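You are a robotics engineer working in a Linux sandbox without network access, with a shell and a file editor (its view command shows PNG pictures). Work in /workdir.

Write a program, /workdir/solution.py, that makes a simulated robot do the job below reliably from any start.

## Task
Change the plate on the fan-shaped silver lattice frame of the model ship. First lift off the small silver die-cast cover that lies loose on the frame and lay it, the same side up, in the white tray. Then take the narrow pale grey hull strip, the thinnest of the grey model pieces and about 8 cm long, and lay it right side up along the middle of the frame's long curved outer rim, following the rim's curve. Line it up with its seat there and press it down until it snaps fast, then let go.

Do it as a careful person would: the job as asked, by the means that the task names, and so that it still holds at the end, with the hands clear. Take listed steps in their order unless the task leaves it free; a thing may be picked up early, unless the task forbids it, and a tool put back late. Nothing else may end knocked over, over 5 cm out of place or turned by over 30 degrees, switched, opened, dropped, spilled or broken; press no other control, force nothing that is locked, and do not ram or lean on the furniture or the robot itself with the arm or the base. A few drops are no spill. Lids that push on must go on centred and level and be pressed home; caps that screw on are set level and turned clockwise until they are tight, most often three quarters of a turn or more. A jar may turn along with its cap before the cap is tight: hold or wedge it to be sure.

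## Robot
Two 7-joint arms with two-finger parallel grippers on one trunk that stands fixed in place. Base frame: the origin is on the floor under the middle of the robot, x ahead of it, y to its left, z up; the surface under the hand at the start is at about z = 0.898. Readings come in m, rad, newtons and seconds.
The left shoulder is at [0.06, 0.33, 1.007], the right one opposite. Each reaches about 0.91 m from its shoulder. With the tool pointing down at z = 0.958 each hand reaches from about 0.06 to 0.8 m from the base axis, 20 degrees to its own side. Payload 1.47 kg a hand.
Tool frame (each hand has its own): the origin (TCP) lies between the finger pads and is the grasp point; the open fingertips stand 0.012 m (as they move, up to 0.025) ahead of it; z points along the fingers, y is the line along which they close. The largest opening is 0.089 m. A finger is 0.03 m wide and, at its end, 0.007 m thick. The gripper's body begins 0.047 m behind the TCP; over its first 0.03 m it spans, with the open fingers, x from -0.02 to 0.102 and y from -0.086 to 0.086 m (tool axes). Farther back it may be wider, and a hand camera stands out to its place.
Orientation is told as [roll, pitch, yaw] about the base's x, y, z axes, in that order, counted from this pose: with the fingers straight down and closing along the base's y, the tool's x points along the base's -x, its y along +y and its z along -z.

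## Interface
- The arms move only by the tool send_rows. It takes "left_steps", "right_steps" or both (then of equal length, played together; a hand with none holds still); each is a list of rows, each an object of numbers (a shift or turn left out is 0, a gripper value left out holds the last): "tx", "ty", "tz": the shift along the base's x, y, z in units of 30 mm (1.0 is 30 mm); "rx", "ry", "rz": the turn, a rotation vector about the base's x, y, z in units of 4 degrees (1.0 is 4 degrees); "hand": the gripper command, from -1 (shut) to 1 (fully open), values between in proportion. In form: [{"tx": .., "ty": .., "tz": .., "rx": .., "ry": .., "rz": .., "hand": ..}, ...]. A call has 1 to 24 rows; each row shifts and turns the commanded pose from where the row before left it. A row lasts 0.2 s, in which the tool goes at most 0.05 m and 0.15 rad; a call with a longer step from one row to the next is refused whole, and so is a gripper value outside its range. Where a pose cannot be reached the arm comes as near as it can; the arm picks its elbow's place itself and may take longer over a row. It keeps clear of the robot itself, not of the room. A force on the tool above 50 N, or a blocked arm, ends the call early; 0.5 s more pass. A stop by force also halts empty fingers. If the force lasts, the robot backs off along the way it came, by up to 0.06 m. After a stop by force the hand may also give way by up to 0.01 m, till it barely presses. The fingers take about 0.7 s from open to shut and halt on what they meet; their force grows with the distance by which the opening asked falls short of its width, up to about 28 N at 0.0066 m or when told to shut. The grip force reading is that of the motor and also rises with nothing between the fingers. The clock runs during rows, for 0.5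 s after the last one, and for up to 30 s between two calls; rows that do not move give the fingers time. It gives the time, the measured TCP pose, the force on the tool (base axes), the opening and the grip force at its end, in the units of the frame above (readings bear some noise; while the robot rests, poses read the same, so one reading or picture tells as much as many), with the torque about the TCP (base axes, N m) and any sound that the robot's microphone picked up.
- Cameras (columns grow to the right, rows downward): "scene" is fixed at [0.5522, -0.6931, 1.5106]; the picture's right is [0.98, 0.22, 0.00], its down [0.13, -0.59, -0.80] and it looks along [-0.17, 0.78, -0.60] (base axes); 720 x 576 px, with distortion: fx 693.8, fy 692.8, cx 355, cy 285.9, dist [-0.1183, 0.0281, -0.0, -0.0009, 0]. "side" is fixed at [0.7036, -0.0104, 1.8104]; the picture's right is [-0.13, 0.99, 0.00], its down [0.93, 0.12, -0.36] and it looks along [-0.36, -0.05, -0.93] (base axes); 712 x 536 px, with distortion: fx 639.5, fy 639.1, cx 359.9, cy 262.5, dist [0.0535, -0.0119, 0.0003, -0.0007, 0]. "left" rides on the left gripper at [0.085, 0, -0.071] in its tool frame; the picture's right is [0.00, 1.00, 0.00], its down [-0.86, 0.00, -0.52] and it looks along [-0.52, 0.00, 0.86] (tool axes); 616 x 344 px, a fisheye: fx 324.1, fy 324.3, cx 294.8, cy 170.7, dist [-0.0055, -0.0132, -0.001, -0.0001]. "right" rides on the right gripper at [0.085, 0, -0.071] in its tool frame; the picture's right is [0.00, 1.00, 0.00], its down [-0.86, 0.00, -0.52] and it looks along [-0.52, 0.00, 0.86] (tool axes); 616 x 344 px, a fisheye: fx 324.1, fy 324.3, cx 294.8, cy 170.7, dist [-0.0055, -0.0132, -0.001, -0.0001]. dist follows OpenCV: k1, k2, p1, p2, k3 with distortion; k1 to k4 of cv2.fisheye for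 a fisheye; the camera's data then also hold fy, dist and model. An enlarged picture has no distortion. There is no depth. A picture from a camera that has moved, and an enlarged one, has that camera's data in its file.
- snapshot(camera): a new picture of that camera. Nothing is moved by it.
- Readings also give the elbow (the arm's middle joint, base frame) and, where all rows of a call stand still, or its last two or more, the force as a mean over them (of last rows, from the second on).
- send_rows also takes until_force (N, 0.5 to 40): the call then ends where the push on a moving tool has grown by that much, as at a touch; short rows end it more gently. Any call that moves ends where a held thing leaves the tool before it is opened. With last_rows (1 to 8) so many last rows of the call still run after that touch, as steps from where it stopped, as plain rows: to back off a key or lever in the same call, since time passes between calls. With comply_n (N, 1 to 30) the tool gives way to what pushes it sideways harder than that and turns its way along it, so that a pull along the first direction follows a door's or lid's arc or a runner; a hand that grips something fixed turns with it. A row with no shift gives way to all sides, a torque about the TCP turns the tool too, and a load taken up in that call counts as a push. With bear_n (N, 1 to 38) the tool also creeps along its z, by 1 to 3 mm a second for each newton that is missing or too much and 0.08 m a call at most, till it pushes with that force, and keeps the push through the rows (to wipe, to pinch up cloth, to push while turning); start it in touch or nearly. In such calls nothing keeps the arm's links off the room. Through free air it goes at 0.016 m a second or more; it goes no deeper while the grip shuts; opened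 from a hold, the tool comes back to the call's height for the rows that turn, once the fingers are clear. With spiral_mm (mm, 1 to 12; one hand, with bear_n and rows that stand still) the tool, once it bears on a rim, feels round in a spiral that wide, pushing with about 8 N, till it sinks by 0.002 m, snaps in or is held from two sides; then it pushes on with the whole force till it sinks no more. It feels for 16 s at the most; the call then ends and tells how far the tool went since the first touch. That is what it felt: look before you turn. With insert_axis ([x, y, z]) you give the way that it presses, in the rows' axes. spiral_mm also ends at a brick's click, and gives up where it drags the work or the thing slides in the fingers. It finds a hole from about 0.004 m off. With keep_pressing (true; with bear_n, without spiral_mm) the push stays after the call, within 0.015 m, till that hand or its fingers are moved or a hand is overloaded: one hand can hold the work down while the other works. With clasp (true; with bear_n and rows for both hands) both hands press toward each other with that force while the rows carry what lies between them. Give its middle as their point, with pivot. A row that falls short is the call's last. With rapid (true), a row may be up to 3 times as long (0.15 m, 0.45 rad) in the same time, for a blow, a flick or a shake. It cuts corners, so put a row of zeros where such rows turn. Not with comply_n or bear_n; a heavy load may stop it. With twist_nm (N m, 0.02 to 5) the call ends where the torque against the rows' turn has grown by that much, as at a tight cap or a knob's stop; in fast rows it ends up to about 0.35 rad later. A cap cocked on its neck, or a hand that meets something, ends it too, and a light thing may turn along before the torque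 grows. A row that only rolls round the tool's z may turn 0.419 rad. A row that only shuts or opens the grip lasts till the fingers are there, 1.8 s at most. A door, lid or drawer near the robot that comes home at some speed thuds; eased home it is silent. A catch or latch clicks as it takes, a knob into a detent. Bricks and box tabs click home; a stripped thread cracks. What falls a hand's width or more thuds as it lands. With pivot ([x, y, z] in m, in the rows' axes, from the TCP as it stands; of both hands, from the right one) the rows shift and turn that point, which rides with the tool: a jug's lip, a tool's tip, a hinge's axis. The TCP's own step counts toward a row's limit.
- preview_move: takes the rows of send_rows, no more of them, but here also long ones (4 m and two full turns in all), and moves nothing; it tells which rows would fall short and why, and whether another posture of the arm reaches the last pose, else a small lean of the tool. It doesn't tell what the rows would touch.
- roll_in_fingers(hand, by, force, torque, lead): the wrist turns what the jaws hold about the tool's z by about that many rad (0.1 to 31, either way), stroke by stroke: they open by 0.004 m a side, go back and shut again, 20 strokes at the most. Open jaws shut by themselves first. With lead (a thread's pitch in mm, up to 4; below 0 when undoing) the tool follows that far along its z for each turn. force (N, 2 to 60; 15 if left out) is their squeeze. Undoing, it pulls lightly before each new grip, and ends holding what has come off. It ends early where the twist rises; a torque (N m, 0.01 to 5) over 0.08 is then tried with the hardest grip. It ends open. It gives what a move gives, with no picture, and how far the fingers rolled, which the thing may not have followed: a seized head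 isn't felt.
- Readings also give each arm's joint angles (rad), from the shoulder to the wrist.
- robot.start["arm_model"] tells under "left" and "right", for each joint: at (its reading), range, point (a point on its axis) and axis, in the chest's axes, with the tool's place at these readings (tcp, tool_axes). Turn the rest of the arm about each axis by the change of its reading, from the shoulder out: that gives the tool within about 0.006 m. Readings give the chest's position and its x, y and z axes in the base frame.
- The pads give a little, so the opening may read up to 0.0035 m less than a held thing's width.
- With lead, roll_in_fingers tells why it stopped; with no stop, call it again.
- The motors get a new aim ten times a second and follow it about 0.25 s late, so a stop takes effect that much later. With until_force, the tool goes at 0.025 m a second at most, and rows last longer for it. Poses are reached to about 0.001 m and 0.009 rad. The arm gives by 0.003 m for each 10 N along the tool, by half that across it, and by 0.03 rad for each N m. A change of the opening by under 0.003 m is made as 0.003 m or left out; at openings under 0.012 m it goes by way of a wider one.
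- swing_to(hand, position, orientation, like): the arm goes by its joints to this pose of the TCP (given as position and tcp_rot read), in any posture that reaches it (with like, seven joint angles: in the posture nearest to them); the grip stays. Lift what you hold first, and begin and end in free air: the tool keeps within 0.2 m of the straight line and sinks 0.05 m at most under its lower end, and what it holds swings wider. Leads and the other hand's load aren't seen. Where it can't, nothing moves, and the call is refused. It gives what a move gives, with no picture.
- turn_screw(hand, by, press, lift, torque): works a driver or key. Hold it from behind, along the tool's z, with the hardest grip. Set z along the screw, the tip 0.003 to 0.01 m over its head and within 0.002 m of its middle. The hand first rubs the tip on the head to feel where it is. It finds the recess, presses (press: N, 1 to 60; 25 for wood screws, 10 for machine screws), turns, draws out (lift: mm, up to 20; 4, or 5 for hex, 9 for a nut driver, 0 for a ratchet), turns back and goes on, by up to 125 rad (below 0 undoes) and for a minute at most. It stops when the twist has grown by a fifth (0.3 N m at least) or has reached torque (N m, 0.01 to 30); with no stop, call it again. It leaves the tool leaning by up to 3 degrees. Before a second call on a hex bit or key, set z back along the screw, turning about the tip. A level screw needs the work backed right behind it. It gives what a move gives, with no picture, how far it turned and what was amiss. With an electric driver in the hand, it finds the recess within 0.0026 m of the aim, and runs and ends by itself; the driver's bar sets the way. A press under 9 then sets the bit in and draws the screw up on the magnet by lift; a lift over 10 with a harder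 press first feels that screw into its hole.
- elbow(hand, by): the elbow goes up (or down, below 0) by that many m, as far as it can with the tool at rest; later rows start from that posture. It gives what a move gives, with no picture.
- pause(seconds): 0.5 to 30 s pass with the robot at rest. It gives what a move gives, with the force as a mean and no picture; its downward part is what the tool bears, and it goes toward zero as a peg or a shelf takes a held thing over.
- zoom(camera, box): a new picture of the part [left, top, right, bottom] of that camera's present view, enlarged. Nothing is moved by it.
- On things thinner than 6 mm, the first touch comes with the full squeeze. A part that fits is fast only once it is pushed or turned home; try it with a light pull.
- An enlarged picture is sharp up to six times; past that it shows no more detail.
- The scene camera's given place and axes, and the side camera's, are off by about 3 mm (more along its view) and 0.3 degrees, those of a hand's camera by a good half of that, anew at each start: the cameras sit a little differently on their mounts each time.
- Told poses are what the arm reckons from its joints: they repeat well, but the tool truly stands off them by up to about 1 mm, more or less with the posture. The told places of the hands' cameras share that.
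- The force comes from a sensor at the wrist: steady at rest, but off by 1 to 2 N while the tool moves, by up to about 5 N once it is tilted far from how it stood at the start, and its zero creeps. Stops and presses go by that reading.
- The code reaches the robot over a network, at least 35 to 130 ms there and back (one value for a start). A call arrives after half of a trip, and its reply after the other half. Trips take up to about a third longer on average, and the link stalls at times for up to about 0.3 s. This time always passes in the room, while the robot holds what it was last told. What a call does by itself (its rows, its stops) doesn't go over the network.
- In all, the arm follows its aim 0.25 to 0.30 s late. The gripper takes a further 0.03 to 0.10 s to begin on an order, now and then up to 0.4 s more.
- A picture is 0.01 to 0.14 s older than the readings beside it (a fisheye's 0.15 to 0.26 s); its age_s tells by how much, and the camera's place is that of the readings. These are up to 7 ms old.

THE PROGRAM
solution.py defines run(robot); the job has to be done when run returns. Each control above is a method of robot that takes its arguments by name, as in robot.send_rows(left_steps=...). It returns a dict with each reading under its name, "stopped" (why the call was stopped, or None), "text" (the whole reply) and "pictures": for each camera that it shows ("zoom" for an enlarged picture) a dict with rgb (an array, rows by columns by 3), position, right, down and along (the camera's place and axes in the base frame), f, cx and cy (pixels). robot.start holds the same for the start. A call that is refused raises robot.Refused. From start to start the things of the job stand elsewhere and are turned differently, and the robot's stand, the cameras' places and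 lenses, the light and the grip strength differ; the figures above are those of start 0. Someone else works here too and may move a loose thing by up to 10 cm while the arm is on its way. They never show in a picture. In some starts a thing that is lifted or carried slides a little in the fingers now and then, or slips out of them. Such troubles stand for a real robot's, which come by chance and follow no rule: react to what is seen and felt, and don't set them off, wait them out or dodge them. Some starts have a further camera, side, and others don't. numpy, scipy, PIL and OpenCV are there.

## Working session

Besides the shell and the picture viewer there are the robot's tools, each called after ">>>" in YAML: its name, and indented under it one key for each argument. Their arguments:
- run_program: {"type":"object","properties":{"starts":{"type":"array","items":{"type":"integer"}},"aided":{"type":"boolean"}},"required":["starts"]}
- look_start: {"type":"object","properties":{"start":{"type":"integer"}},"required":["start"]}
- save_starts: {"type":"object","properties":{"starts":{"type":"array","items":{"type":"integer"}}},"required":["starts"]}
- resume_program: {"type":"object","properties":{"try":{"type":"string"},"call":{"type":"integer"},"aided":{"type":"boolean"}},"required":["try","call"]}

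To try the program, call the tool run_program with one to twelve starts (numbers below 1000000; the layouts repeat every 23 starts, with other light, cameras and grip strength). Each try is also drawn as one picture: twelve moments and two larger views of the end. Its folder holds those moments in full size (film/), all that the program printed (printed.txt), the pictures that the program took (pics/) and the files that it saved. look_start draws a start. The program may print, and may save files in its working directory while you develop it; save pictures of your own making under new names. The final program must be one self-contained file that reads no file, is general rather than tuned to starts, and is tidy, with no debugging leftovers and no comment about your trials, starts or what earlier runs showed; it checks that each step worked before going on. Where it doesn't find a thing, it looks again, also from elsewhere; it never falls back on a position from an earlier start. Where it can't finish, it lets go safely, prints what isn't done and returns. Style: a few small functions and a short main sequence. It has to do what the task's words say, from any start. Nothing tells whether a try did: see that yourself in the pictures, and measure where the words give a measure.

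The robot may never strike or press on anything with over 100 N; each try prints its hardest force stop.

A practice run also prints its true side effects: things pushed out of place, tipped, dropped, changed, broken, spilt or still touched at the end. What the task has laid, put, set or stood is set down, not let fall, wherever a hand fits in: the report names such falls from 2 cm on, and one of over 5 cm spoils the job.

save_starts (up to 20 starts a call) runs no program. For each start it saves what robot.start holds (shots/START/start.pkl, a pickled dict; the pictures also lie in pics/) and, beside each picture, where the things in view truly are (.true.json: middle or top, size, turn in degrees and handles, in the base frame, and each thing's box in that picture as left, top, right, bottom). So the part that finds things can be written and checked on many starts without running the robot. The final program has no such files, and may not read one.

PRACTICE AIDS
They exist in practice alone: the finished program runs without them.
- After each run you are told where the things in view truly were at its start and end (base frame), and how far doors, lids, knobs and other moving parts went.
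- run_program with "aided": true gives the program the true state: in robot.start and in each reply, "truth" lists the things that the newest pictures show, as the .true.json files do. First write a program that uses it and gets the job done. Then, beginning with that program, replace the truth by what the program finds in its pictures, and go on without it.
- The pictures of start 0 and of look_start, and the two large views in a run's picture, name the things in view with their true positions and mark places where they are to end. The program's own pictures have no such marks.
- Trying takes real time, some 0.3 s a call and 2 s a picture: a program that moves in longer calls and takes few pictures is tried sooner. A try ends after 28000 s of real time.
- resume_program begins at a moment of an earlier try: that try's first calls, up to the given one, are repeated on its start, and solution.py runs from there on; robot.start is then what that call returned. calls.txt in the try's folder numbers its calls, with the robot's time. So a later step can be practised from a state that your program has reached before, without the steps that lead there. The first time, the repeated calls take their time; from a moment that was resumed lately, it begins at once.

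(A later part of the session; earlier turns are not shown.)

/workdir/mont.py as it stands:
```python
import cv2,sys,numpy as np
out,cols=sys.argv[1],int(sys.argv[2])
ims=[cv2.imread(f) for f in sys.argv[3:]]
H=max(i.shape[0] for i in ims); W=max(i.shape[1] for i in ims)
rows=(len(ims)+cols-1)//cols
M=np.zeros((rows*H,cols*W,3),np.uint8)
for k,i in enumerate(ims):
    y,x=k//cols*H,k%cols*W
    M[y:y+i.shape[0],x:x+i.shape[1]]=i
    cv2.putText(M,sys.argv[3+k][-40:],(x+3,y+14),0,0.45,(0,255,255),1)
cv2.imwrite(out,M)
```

View /workdir/m0.png

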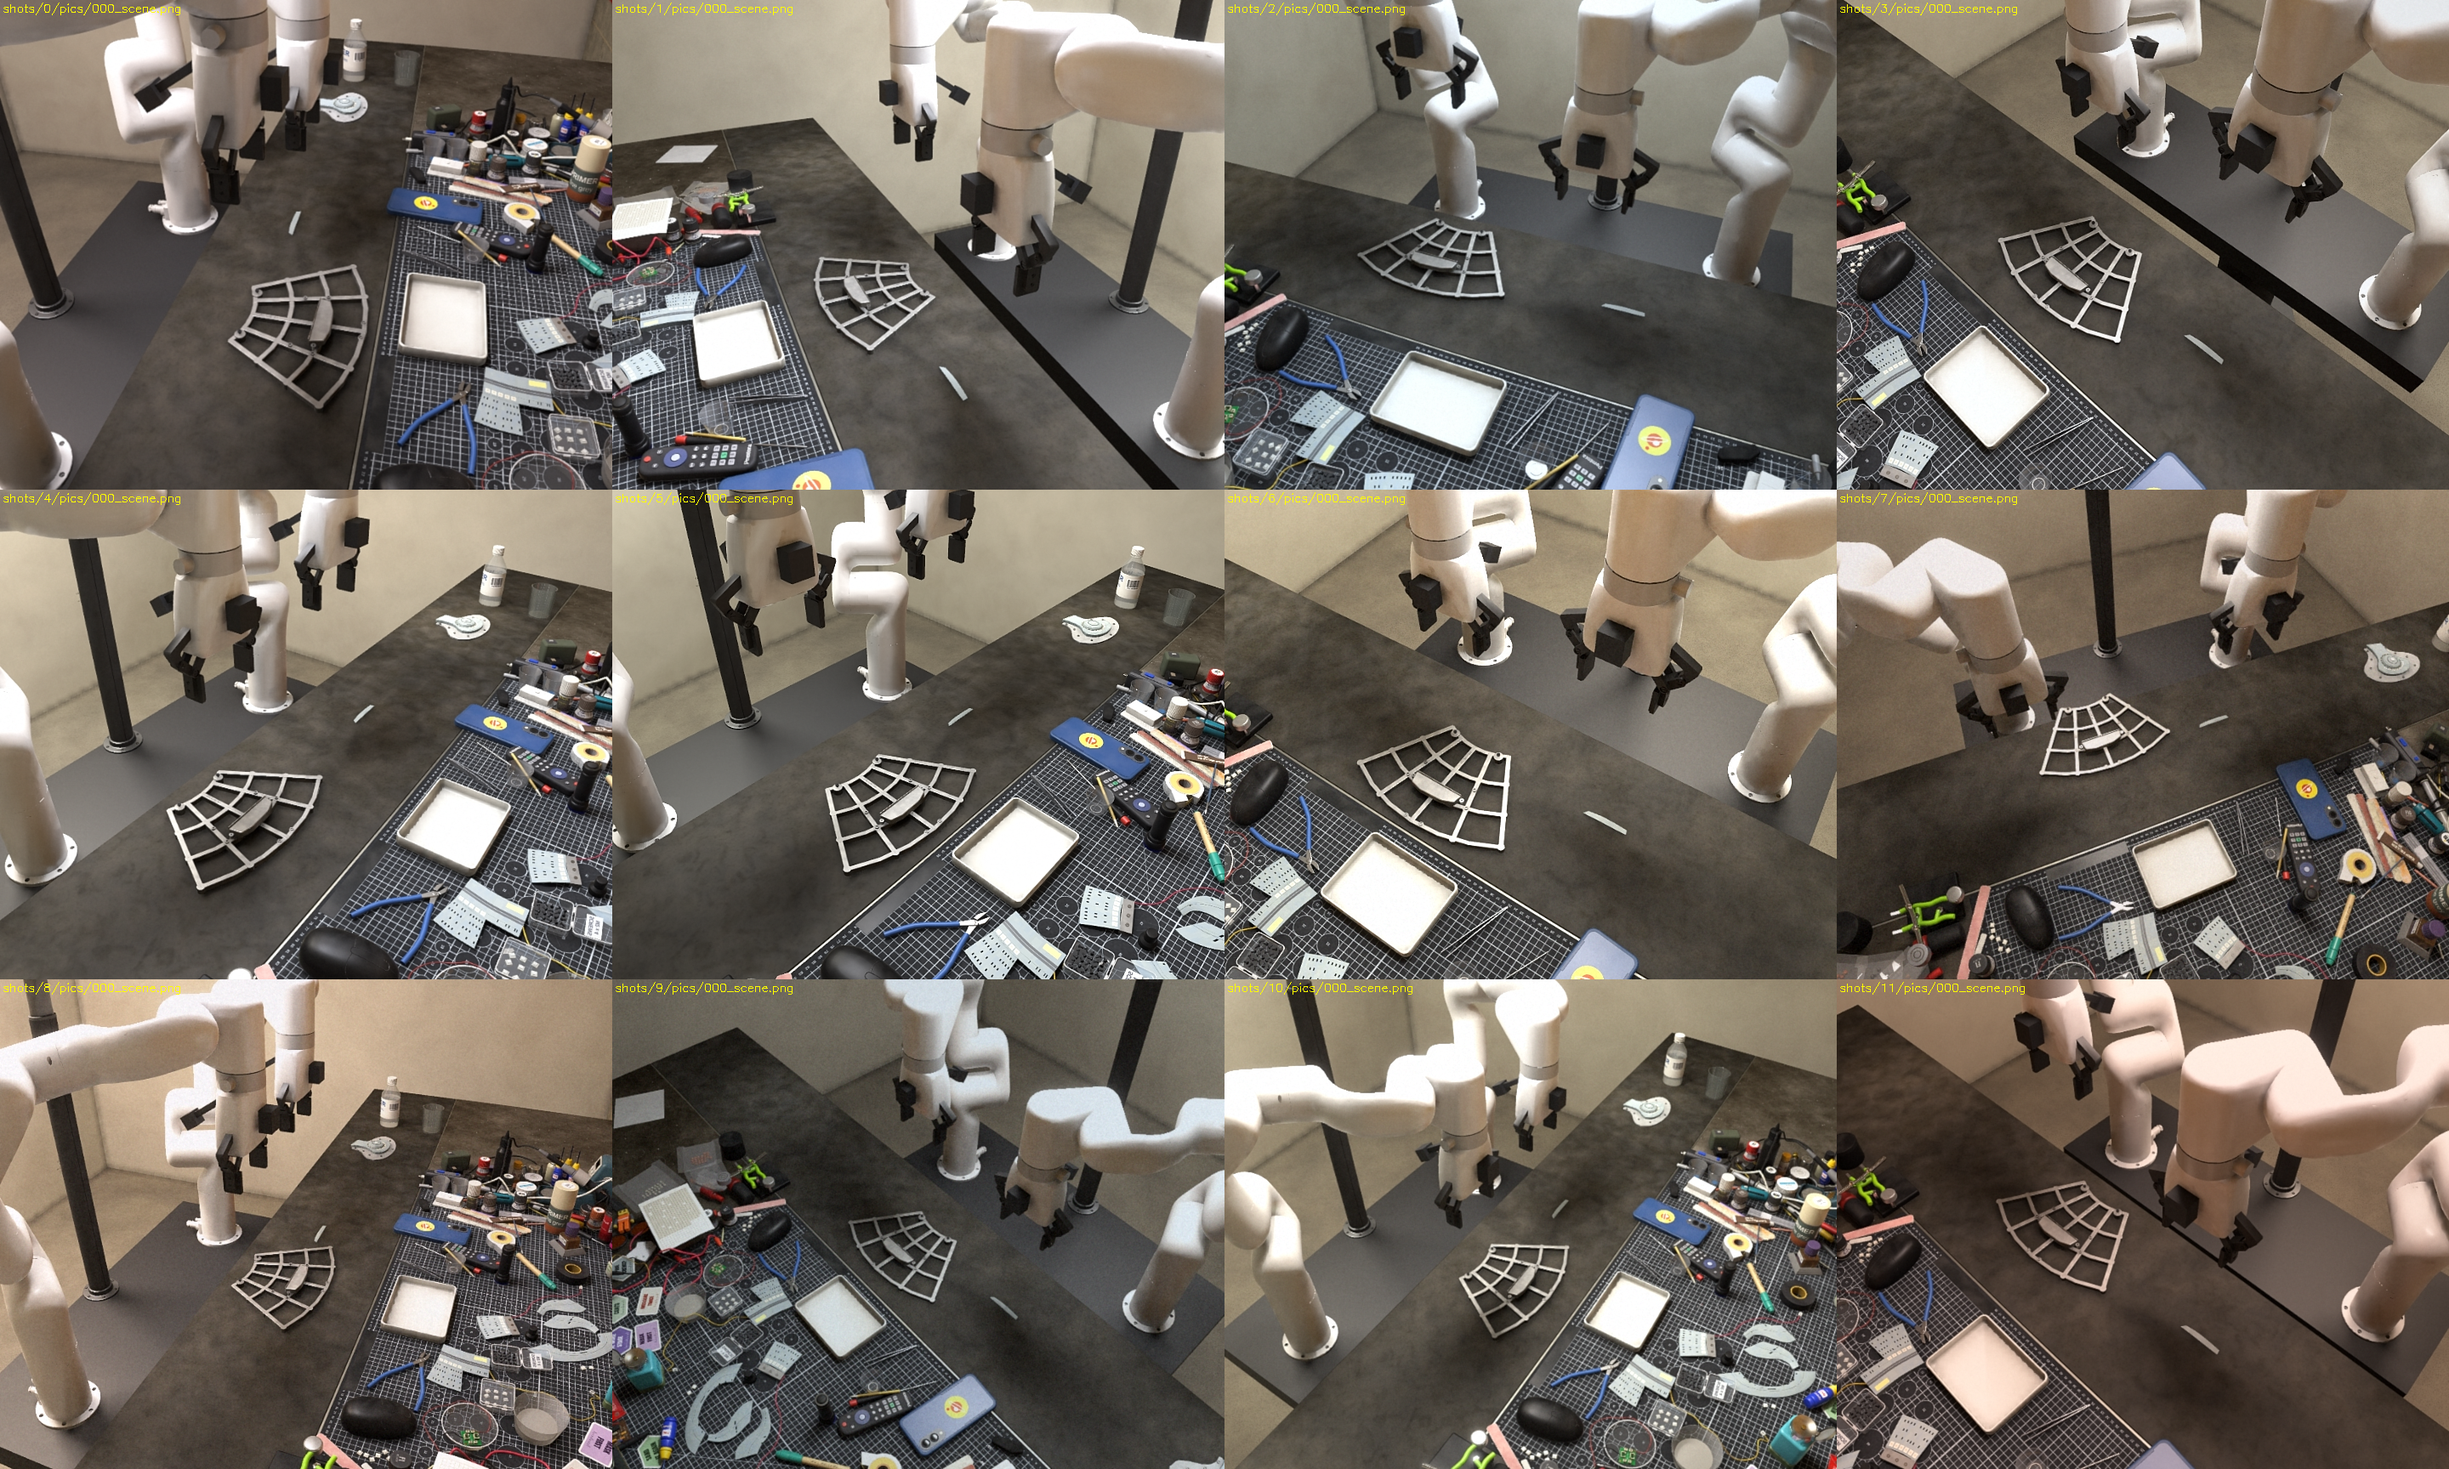

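View /workdir/m1.png

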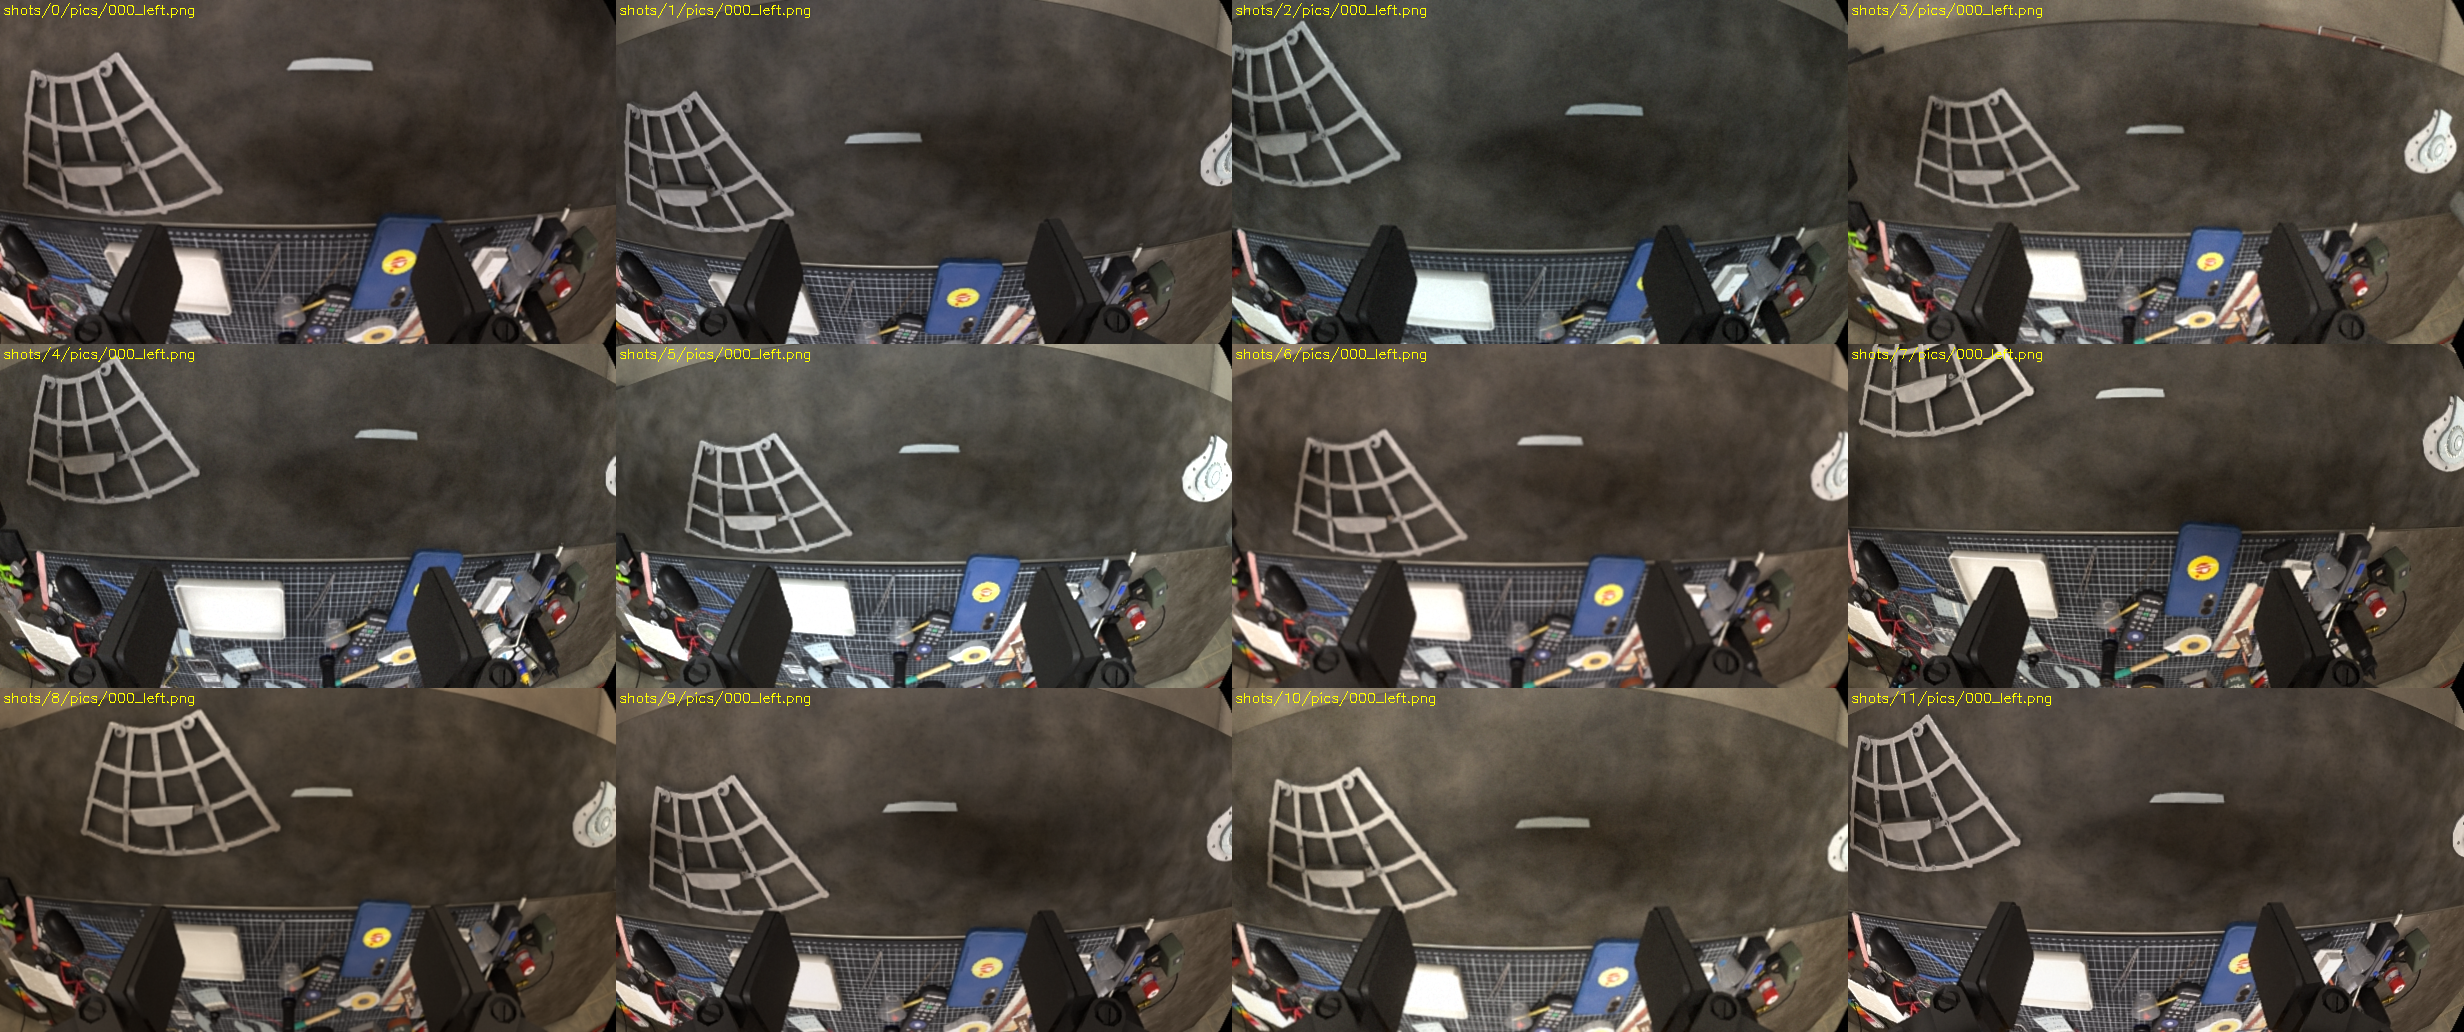

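```bash
cd /workdir && python3 mont.py m0.png 3 runs/011_start0/my_z03.png runs/011_start0/my_z07.png runs/011_start0/my_z11.png runs/011_start0/my_z15.png runs/011_start0/my_z17.png runs/011_start0/my_z18.png && ls runs/009_start0 runs/006_start0 && python3 mont.py m1.png 3 runs/010_start0/my_cz.png runs/010_start0/my_dz.png runs/010_start0/my_ez.png runs/009_start0/my_az.png runs/009_start0/my_bz.png runs/010_start0/my_c.png; cat runs/010_start0/solution.py | sed -n '70,200p'; cat runs/009_start0/solution.py | sed -n '70,200p'
```

```text
runs/006_start0:
calls.txt
film
film.png
my_a.pkl
my_a.png
my_az.pkl
my_az.png
my_b.pkl
my_b.png
my_bz.pkl
my_bz.png
my_c.pkl
my_c.png
my_cz.pkl
my_cz.png
my_d.pkl
my_d.png
my_dz.pkl
my_dz.png
my_s.pkl
my_s.png
my_sz.pkl
my_sz.png
my_sz2.pkl
my_sz2.png
pics
printed.txt
solution.py

runs/009_start0:
calls.txt
film
film.png
my_b.pkl
my_b.png
my_bz.pkl
my_bz.png
my_c.pkl
my_c.png
my_cz.pkl
my_cz.png
my_d.pkl
my_d.png
my_dz.pkl
my_dz.png
pics
printed.txt
solution.py
def snap(robot, c, name):
    r = robot.snapshot(camera=c); cam = r['pictures'][c]; keep(name, cam)
    for n,t in truth(r).items():
        if n in ('narrow hull strip','die-cast hull cover','metal ship frame'): print('   ',name,n,t['centre'],t['yaw'],t['tilt'],t['foot_top_z'])
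    return cam
def run(robot):
    L, R = Arm(robot,'left'), Arm(robot,'right')
    brief(L.last,'left')
    tip = L.pos-[0,0,0.025]
    r = L.rows([{}]*2, bear_n=12, spiral_mm=2); brief(r,'left')
    cam = snap(robot,'left','c'); zoom_at(robot,'left',cam,tip,100,'cz')
    L.go(L.pos+[0,0,0.0])
    brief(L.rows([{'hand':cmd(0.02)}]),'left','open')
    L.go(L.cp+[0,0,0.012])
    cam = snap(robot,'left','d'); zoom_at(robot,'left',cam,tip,100,'dz')
    L.rows([{'hand':-1}])
    L.go(L.cp+[0.0015,0.0035,0])
    brief(L.rows([{'tz':-0.001/0.03}]*14, until_force=3),'left','touch')
    for f in [10,20,30,38]:
        brief(L.rows([{}]*8, bear_n=f),'left','bear')
    L.go(L.cp+[0,0,0.03],hand=0)
    cam = snap(robot,'left','e'); zoom_at(robot,'left',cam,tip,100,'ez')
    cam = snap(robot,'scene','s'); zoom_at(robot,'scene',cam,tip-[0,0,0.005],60,'sz2')
def snap(robot, c, name):
    r = robot.snapshot(camera=c); cam = r['pictures'][c]; keep(name, cam)
    for n,t in truth(r).items():
        if n in ('narrow hull strip','die-cast hull cover','metal ship frame'): print('   ',name,n,t['centre'],t['yaw'],t['tilt'],t['foot_top_z'])
    return cam
YAW, TX, TY = 0.5*np.pi+0.012, 0.5068, -0.1028
def settle(L, p, n=3):
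    for i in range(n):
        e = np.array(p)-L.pos
        if np.abs(e).max() < 0.0003: break
        L.go(L.cp+e)
def run(robot):
    L, R = Arm(robot,'left'), Arm(robot,'right')
    R.go([0.36,-0.36,1.15],0)
    L.go([0.42,0.05,0.99], np.pi/2 + (YAW-np.pi/2)/2)
    brief(L.go([TX,TY,0.96], YAW),'left'); print(L.last['left_joint angles'])
    brief(L.go([TX,TY,0.94], YAW),'left'); settle(L,[TX,TY,0.94]); brief(L.last,'left')
    tip = L.pos-[0,0,0.023]
    brief(L.rows([{'tz':-0.001/0.03}]*14, until_force=2),'left','touch')
    cam = snap(robot,'left','b'); zoom_at(robot,'left',cam,tip,100,'bz')
    for i in range(10):
        r = L.rows([{'tz':-0.002/0.03}]); brief(r,'left','press')
        if r['left_contact_force'][2] > 35: break
    cam = snap(robot,'left','c'); zoom_at(robot,'left',cam,tip,100,'cz')
    L.go(L.pos+[0,0,0.0])
    brief(L.rows([{'hand':cmd(0.02)}]),'left','open')
    L.go(L.cp+[0,0,0.03])
    cam = snap(robot,'left','d'); zoom_at(robot,'left',cam,tip,100,'dz')[ WARN:0@0.049] global loadsave.cpp:275 findDecoder imread_('runs/009_start0/my_az.png'): can't open/read file: check file path/integrity
Traceback (most recent call last):
  File "/workdir/mont.py", line 4, in <module>
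    H=max(i.shape[0] for i in ims); W=max(i.shape[1] for i in ims)
  File "/workdir/mont.py", line 4, in <genexpr>
    H=max(i.shape[0] for i in ims); W=max(i.shape[1] for i in ims)
          ^^^^^^^
AttributeError: 'NoneType' object has no attribute 'shape'
```

View /workdir/m0.png

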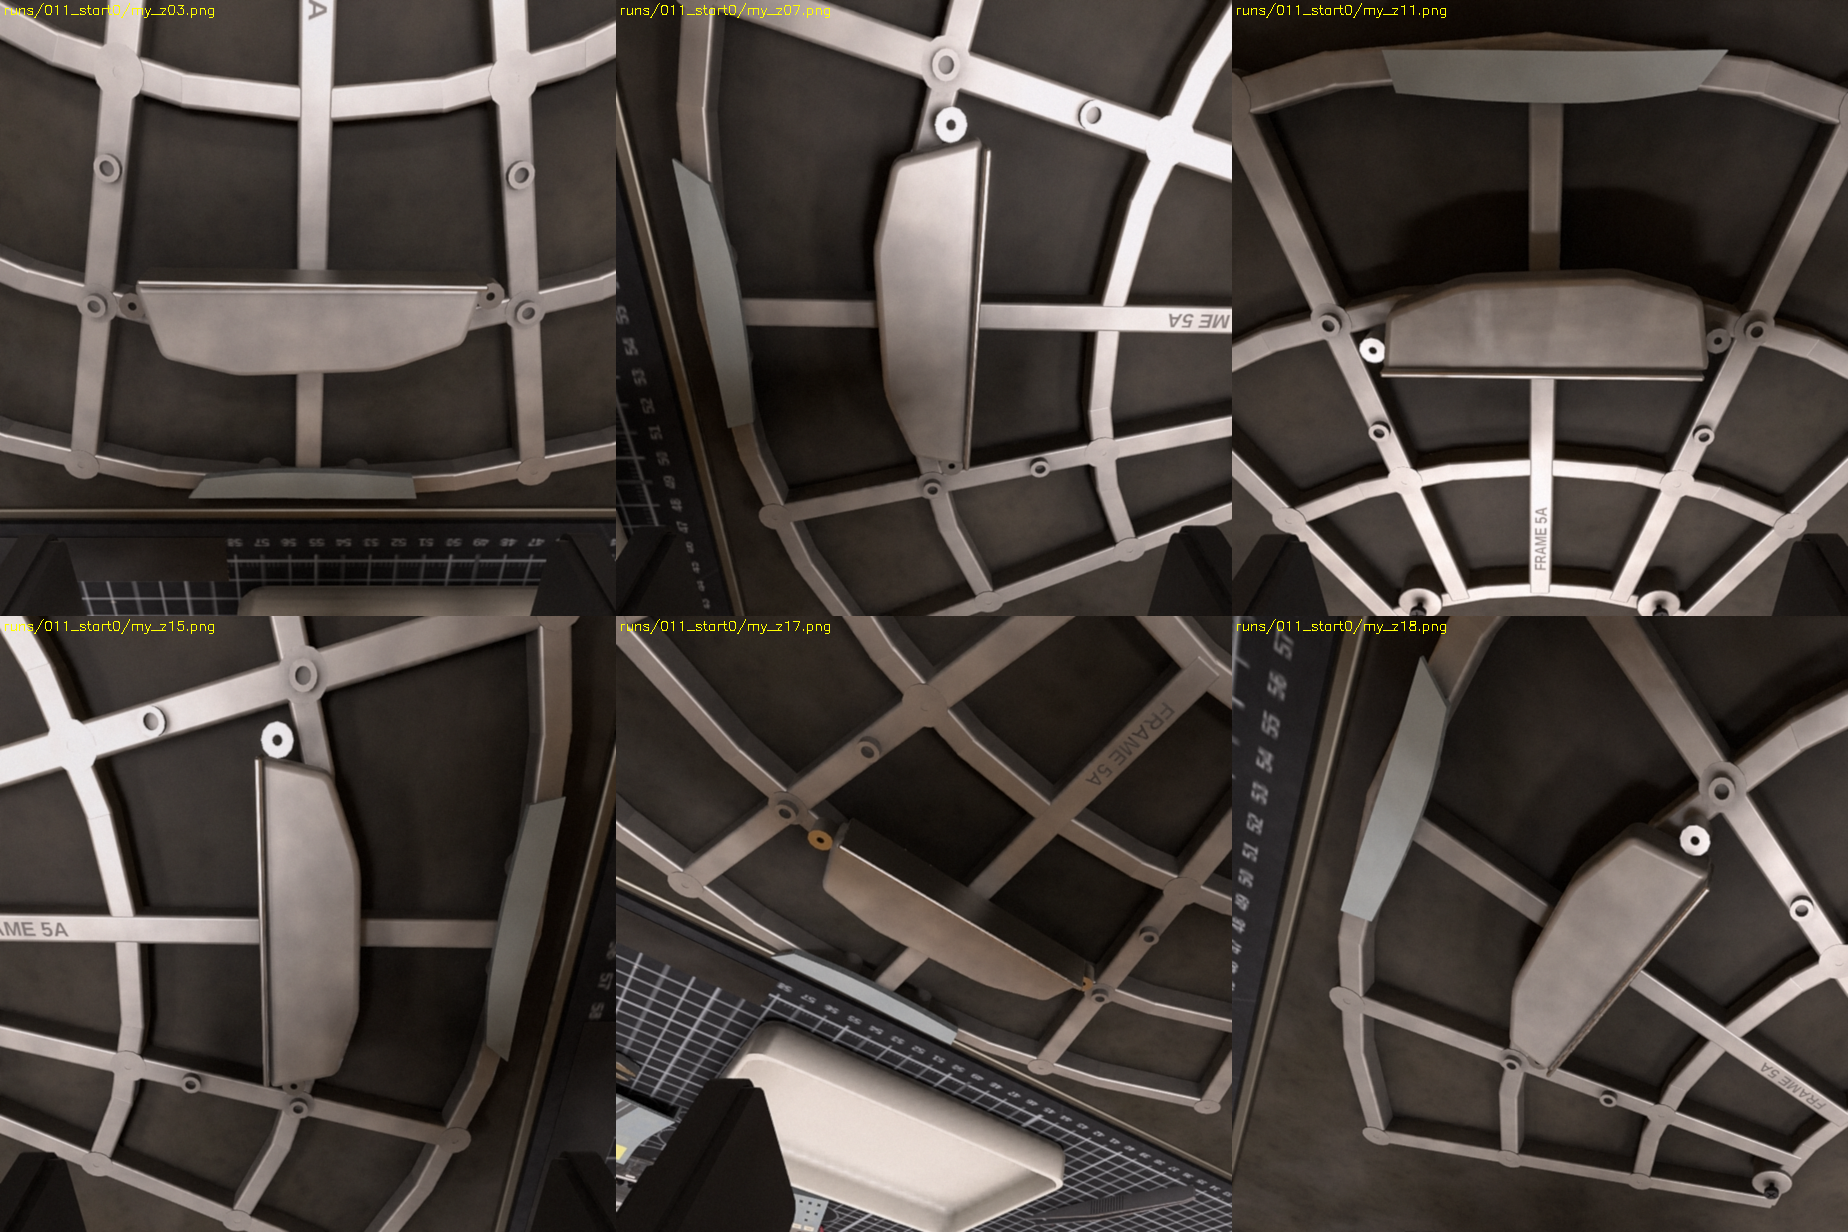

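View /workdir/m1.png

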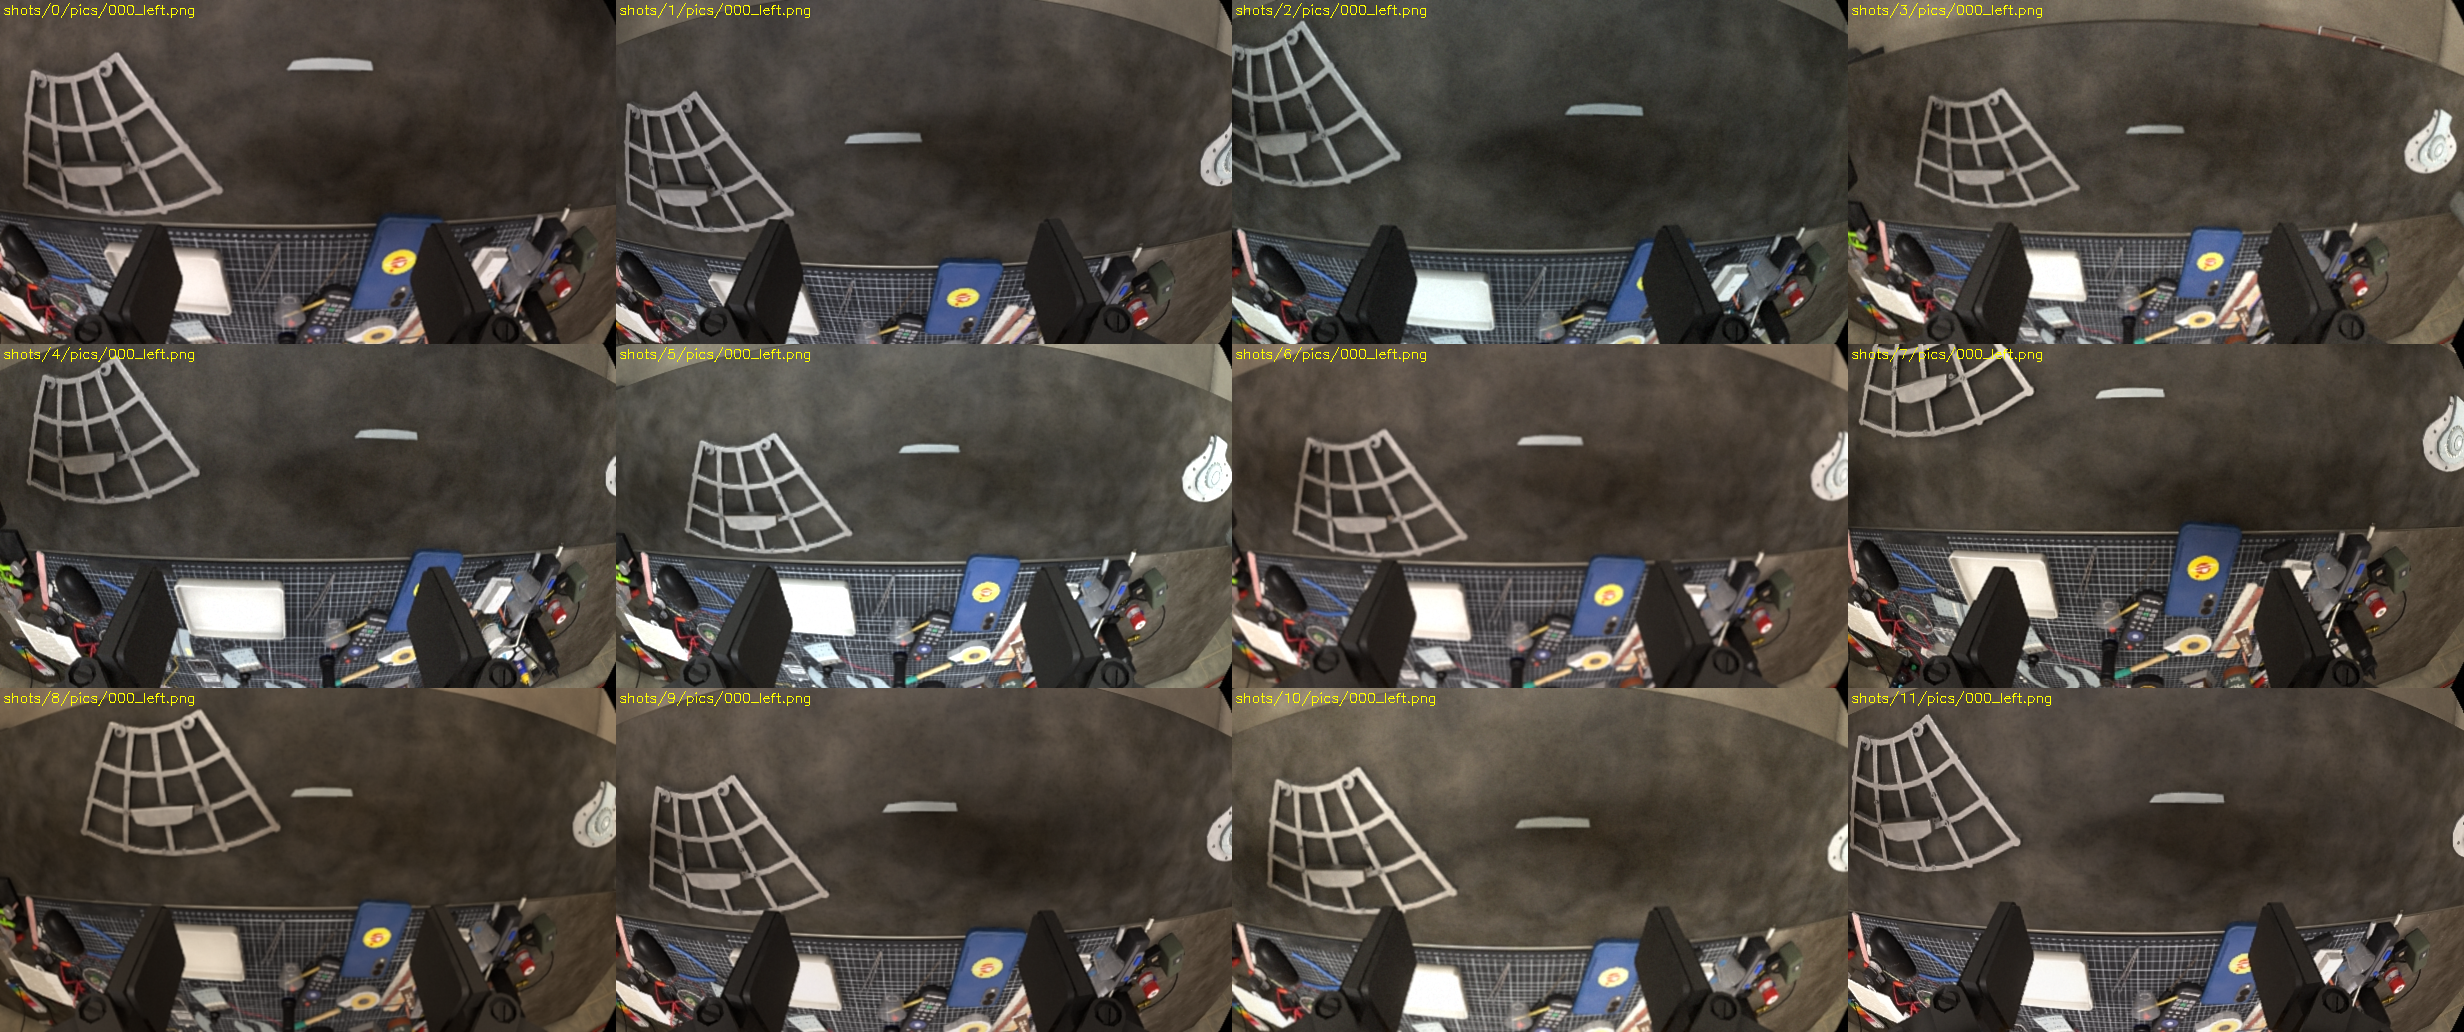

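```bash
cd /workdir && python3 mont.py m1.png 3 runs/010_start0/my_cz.png runs/010_start0/my_dz.png runs/010_start0/my_ez.png runs/006_start0/my_az.png runs/009_start0/my_bz.png runs/006_start0/my_a.png; cat runs/006_start0/solution.py | sed -n '75,200p'; cat runs/010_start0/printed.txt | cut -c1-400
```

```text
YAW, TX, TY = 1.5*np.pi, 0.5097, -0.0940
def settle(L, p, n=3):
    for i in range(n):
        e = np.array(p)-L.pos
        if np.abs(e).max() < 0.0003: break
        L.go(L.cp+e)
def run(robot):
    L, R = Arm(robot,'left'), Arm(robot,'right')
    R.go([0.36,-0.36,1.15],0)
    L.go([0.42,0.05,0.99], np.pi/2 + (YAW-np.pi/2)/2)
    brief(L.go([TX,TY,0.96], YAW),'left'); print(L.last['left_joint angles'])
    brief(L.go([TX,TY,0.94], YAW),'left'); settle(L,[TX,TY,0.94]); brief(L.last,'left')
    tip = L.pos-[0,0,0.023]
    cam = snap(robot,'left','a'); zoom_at(robot,'left',cam,tip,100,'az')
    brief(L.rows([{'tz':-0.001/0.03}]*14, until_force=2),'left','touch')
    cam = snap(robot,'left','b'); zoom_at(robot,'left',cam,tip,100,'bz')
    for i in range(10):
        r = L.rows([{'tz':-0.001/0.03}]); brief(r,'left','press')
        if r['left_contact_force'][2] > 35: break
    print(r['text'])
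    cam = snap(robot,'left','c'); zoom_at(robot,'left',cam,tip,100,'cz')
    cam = snap(robot,'scene','s'); zoom_at(robot,'scene',cam,tip,60,'sz')
    L.go(L.pos+[0,0,0.0])
    brief(L.rows([{'hand':cmd(0.02)}]),'left','open')
    L.go(L.cp+[0,0,0.03])
    cam = snap(robot,'left','d'); zoom_at(robot,'left',cam,tip,100,'dz')
    cam = snap(robot,'scene','s'); zoom_at(robot,'scene',cam,tip-[0,0,0.005],60,'sz2')
 t 23.7 p [0.5066, -0.1025, 0.9341] rot [-0.002, 0.0, 1.588] F [0.1, 0.2, 0.7] T [0.0, 0.08, 0.01] open 0.0095 g 19.2 stop  {}
 t 29.6 p [0.5059, -0.1025, 0.9325] rot [-0.007, 0.003, 1.587] F [-0.1, 0.4, 1.0] T [-0.02, 0.08, 0.01] open 0.0095 g 18.6 stop stopped in row 2 (left hand): it sank and bears again, or is held from {'the left tool went since the first touch': [-0.0005, 0.0001, -0.0013], 'heard': 'snap'}
    c die-cast hull cover [0.451, -0.101, 0.912] -90.0 0 [0.907, 0.918]
    c metal ship frame [0.42, -0.1, 0.903] -90.0 0 [0.898, 0.909]
    c narrow hull strip [0.506, -0.102, 0.909] -90.0 0 [0.907, 0.91]
open t 31.8 p [0.5059, -0.1024, 0.9325] rot [-0.007, 0.005, 1.587] F [0.3, 0.1, 0.1] T [-0.01, 0.03, 0.01] open 0.02 g 0.0 stop  {}
    d die-cast hull cover [0.451, -0.101, 0.912] -90.0 0 [0.907, 0.918]
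    d metal ship frame [0.42, -0.1, 0.903] -90.0 0 [0.898, 0.909]
    d narrow hull strip [0.506, -0.102, 0.909] -90.0 0 [0.907, 0.91]
touch t 38.2 p [0.5074, -0.0992, 0.9349] rot [-0.007, 0.003, 1.587] F [0.2, 0.0, 0.8] T [0.0, 0.03, 0.01] open 0.0 g 22.7 stop stopped in row 13 (left hand): the force on the tool changed by as muc {}
bear t 40.4 p [0.5076, -0.0991, 0.9348] rot [-0.011, 0.007, 1.587] F [-2.7, 3.4, 10.2] T [0.08, 0.12, 0.01] open 0.0 g 21.9 stop  {}
bear t 42.7 p [0.5084, -0.0995, 0.9348] rot [-0.016, 0.012, 1.587] F [-4.2, 5.4, 19.5] T [0.1, 0.15, 0.0] open 0.0 g 22.0 stop  {}
bear t 45.0 p [0.5095, -0.1006, 0.9346] rot [-0.021, 0.016, 1.586] F [-7.4, 8.1, 29.5] T [0.17, 0.26, -0.02] open 0.0 g 22.0 stop  {}
bear t 47.2 p [0.5099, -0.1008, 0.9346] rot [-0.024, 0.019, 1.586] F [-9.7, 11.5, 38.3] T [0.24, 0.3, -0.03] open 0.0 g 21.8 stop  {}
    e die-cast hull cover [0.453, -0.103, 0.912] -91.0 0 [0.907, 0.918]
    e metal ship frame [0.422, -0.101, 0.903] -91.0 0 [0.898, 0.909]
    e narrow hull strip [0.508, -0.105, 0.909] -91.0 0 [0.907, 0.91]
    s die-cast hull cover [0.453, -0.103, 0.912] -91.0 0 [0.907, 0.918]
    s metal ship frame [0.422, -0.101, 0.903] -91.0 0 [0.898, 0.909]
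    s narrow hull strip [0.508, -0.105, 0.909] -91.0 0 [0.907, 0.91]
```

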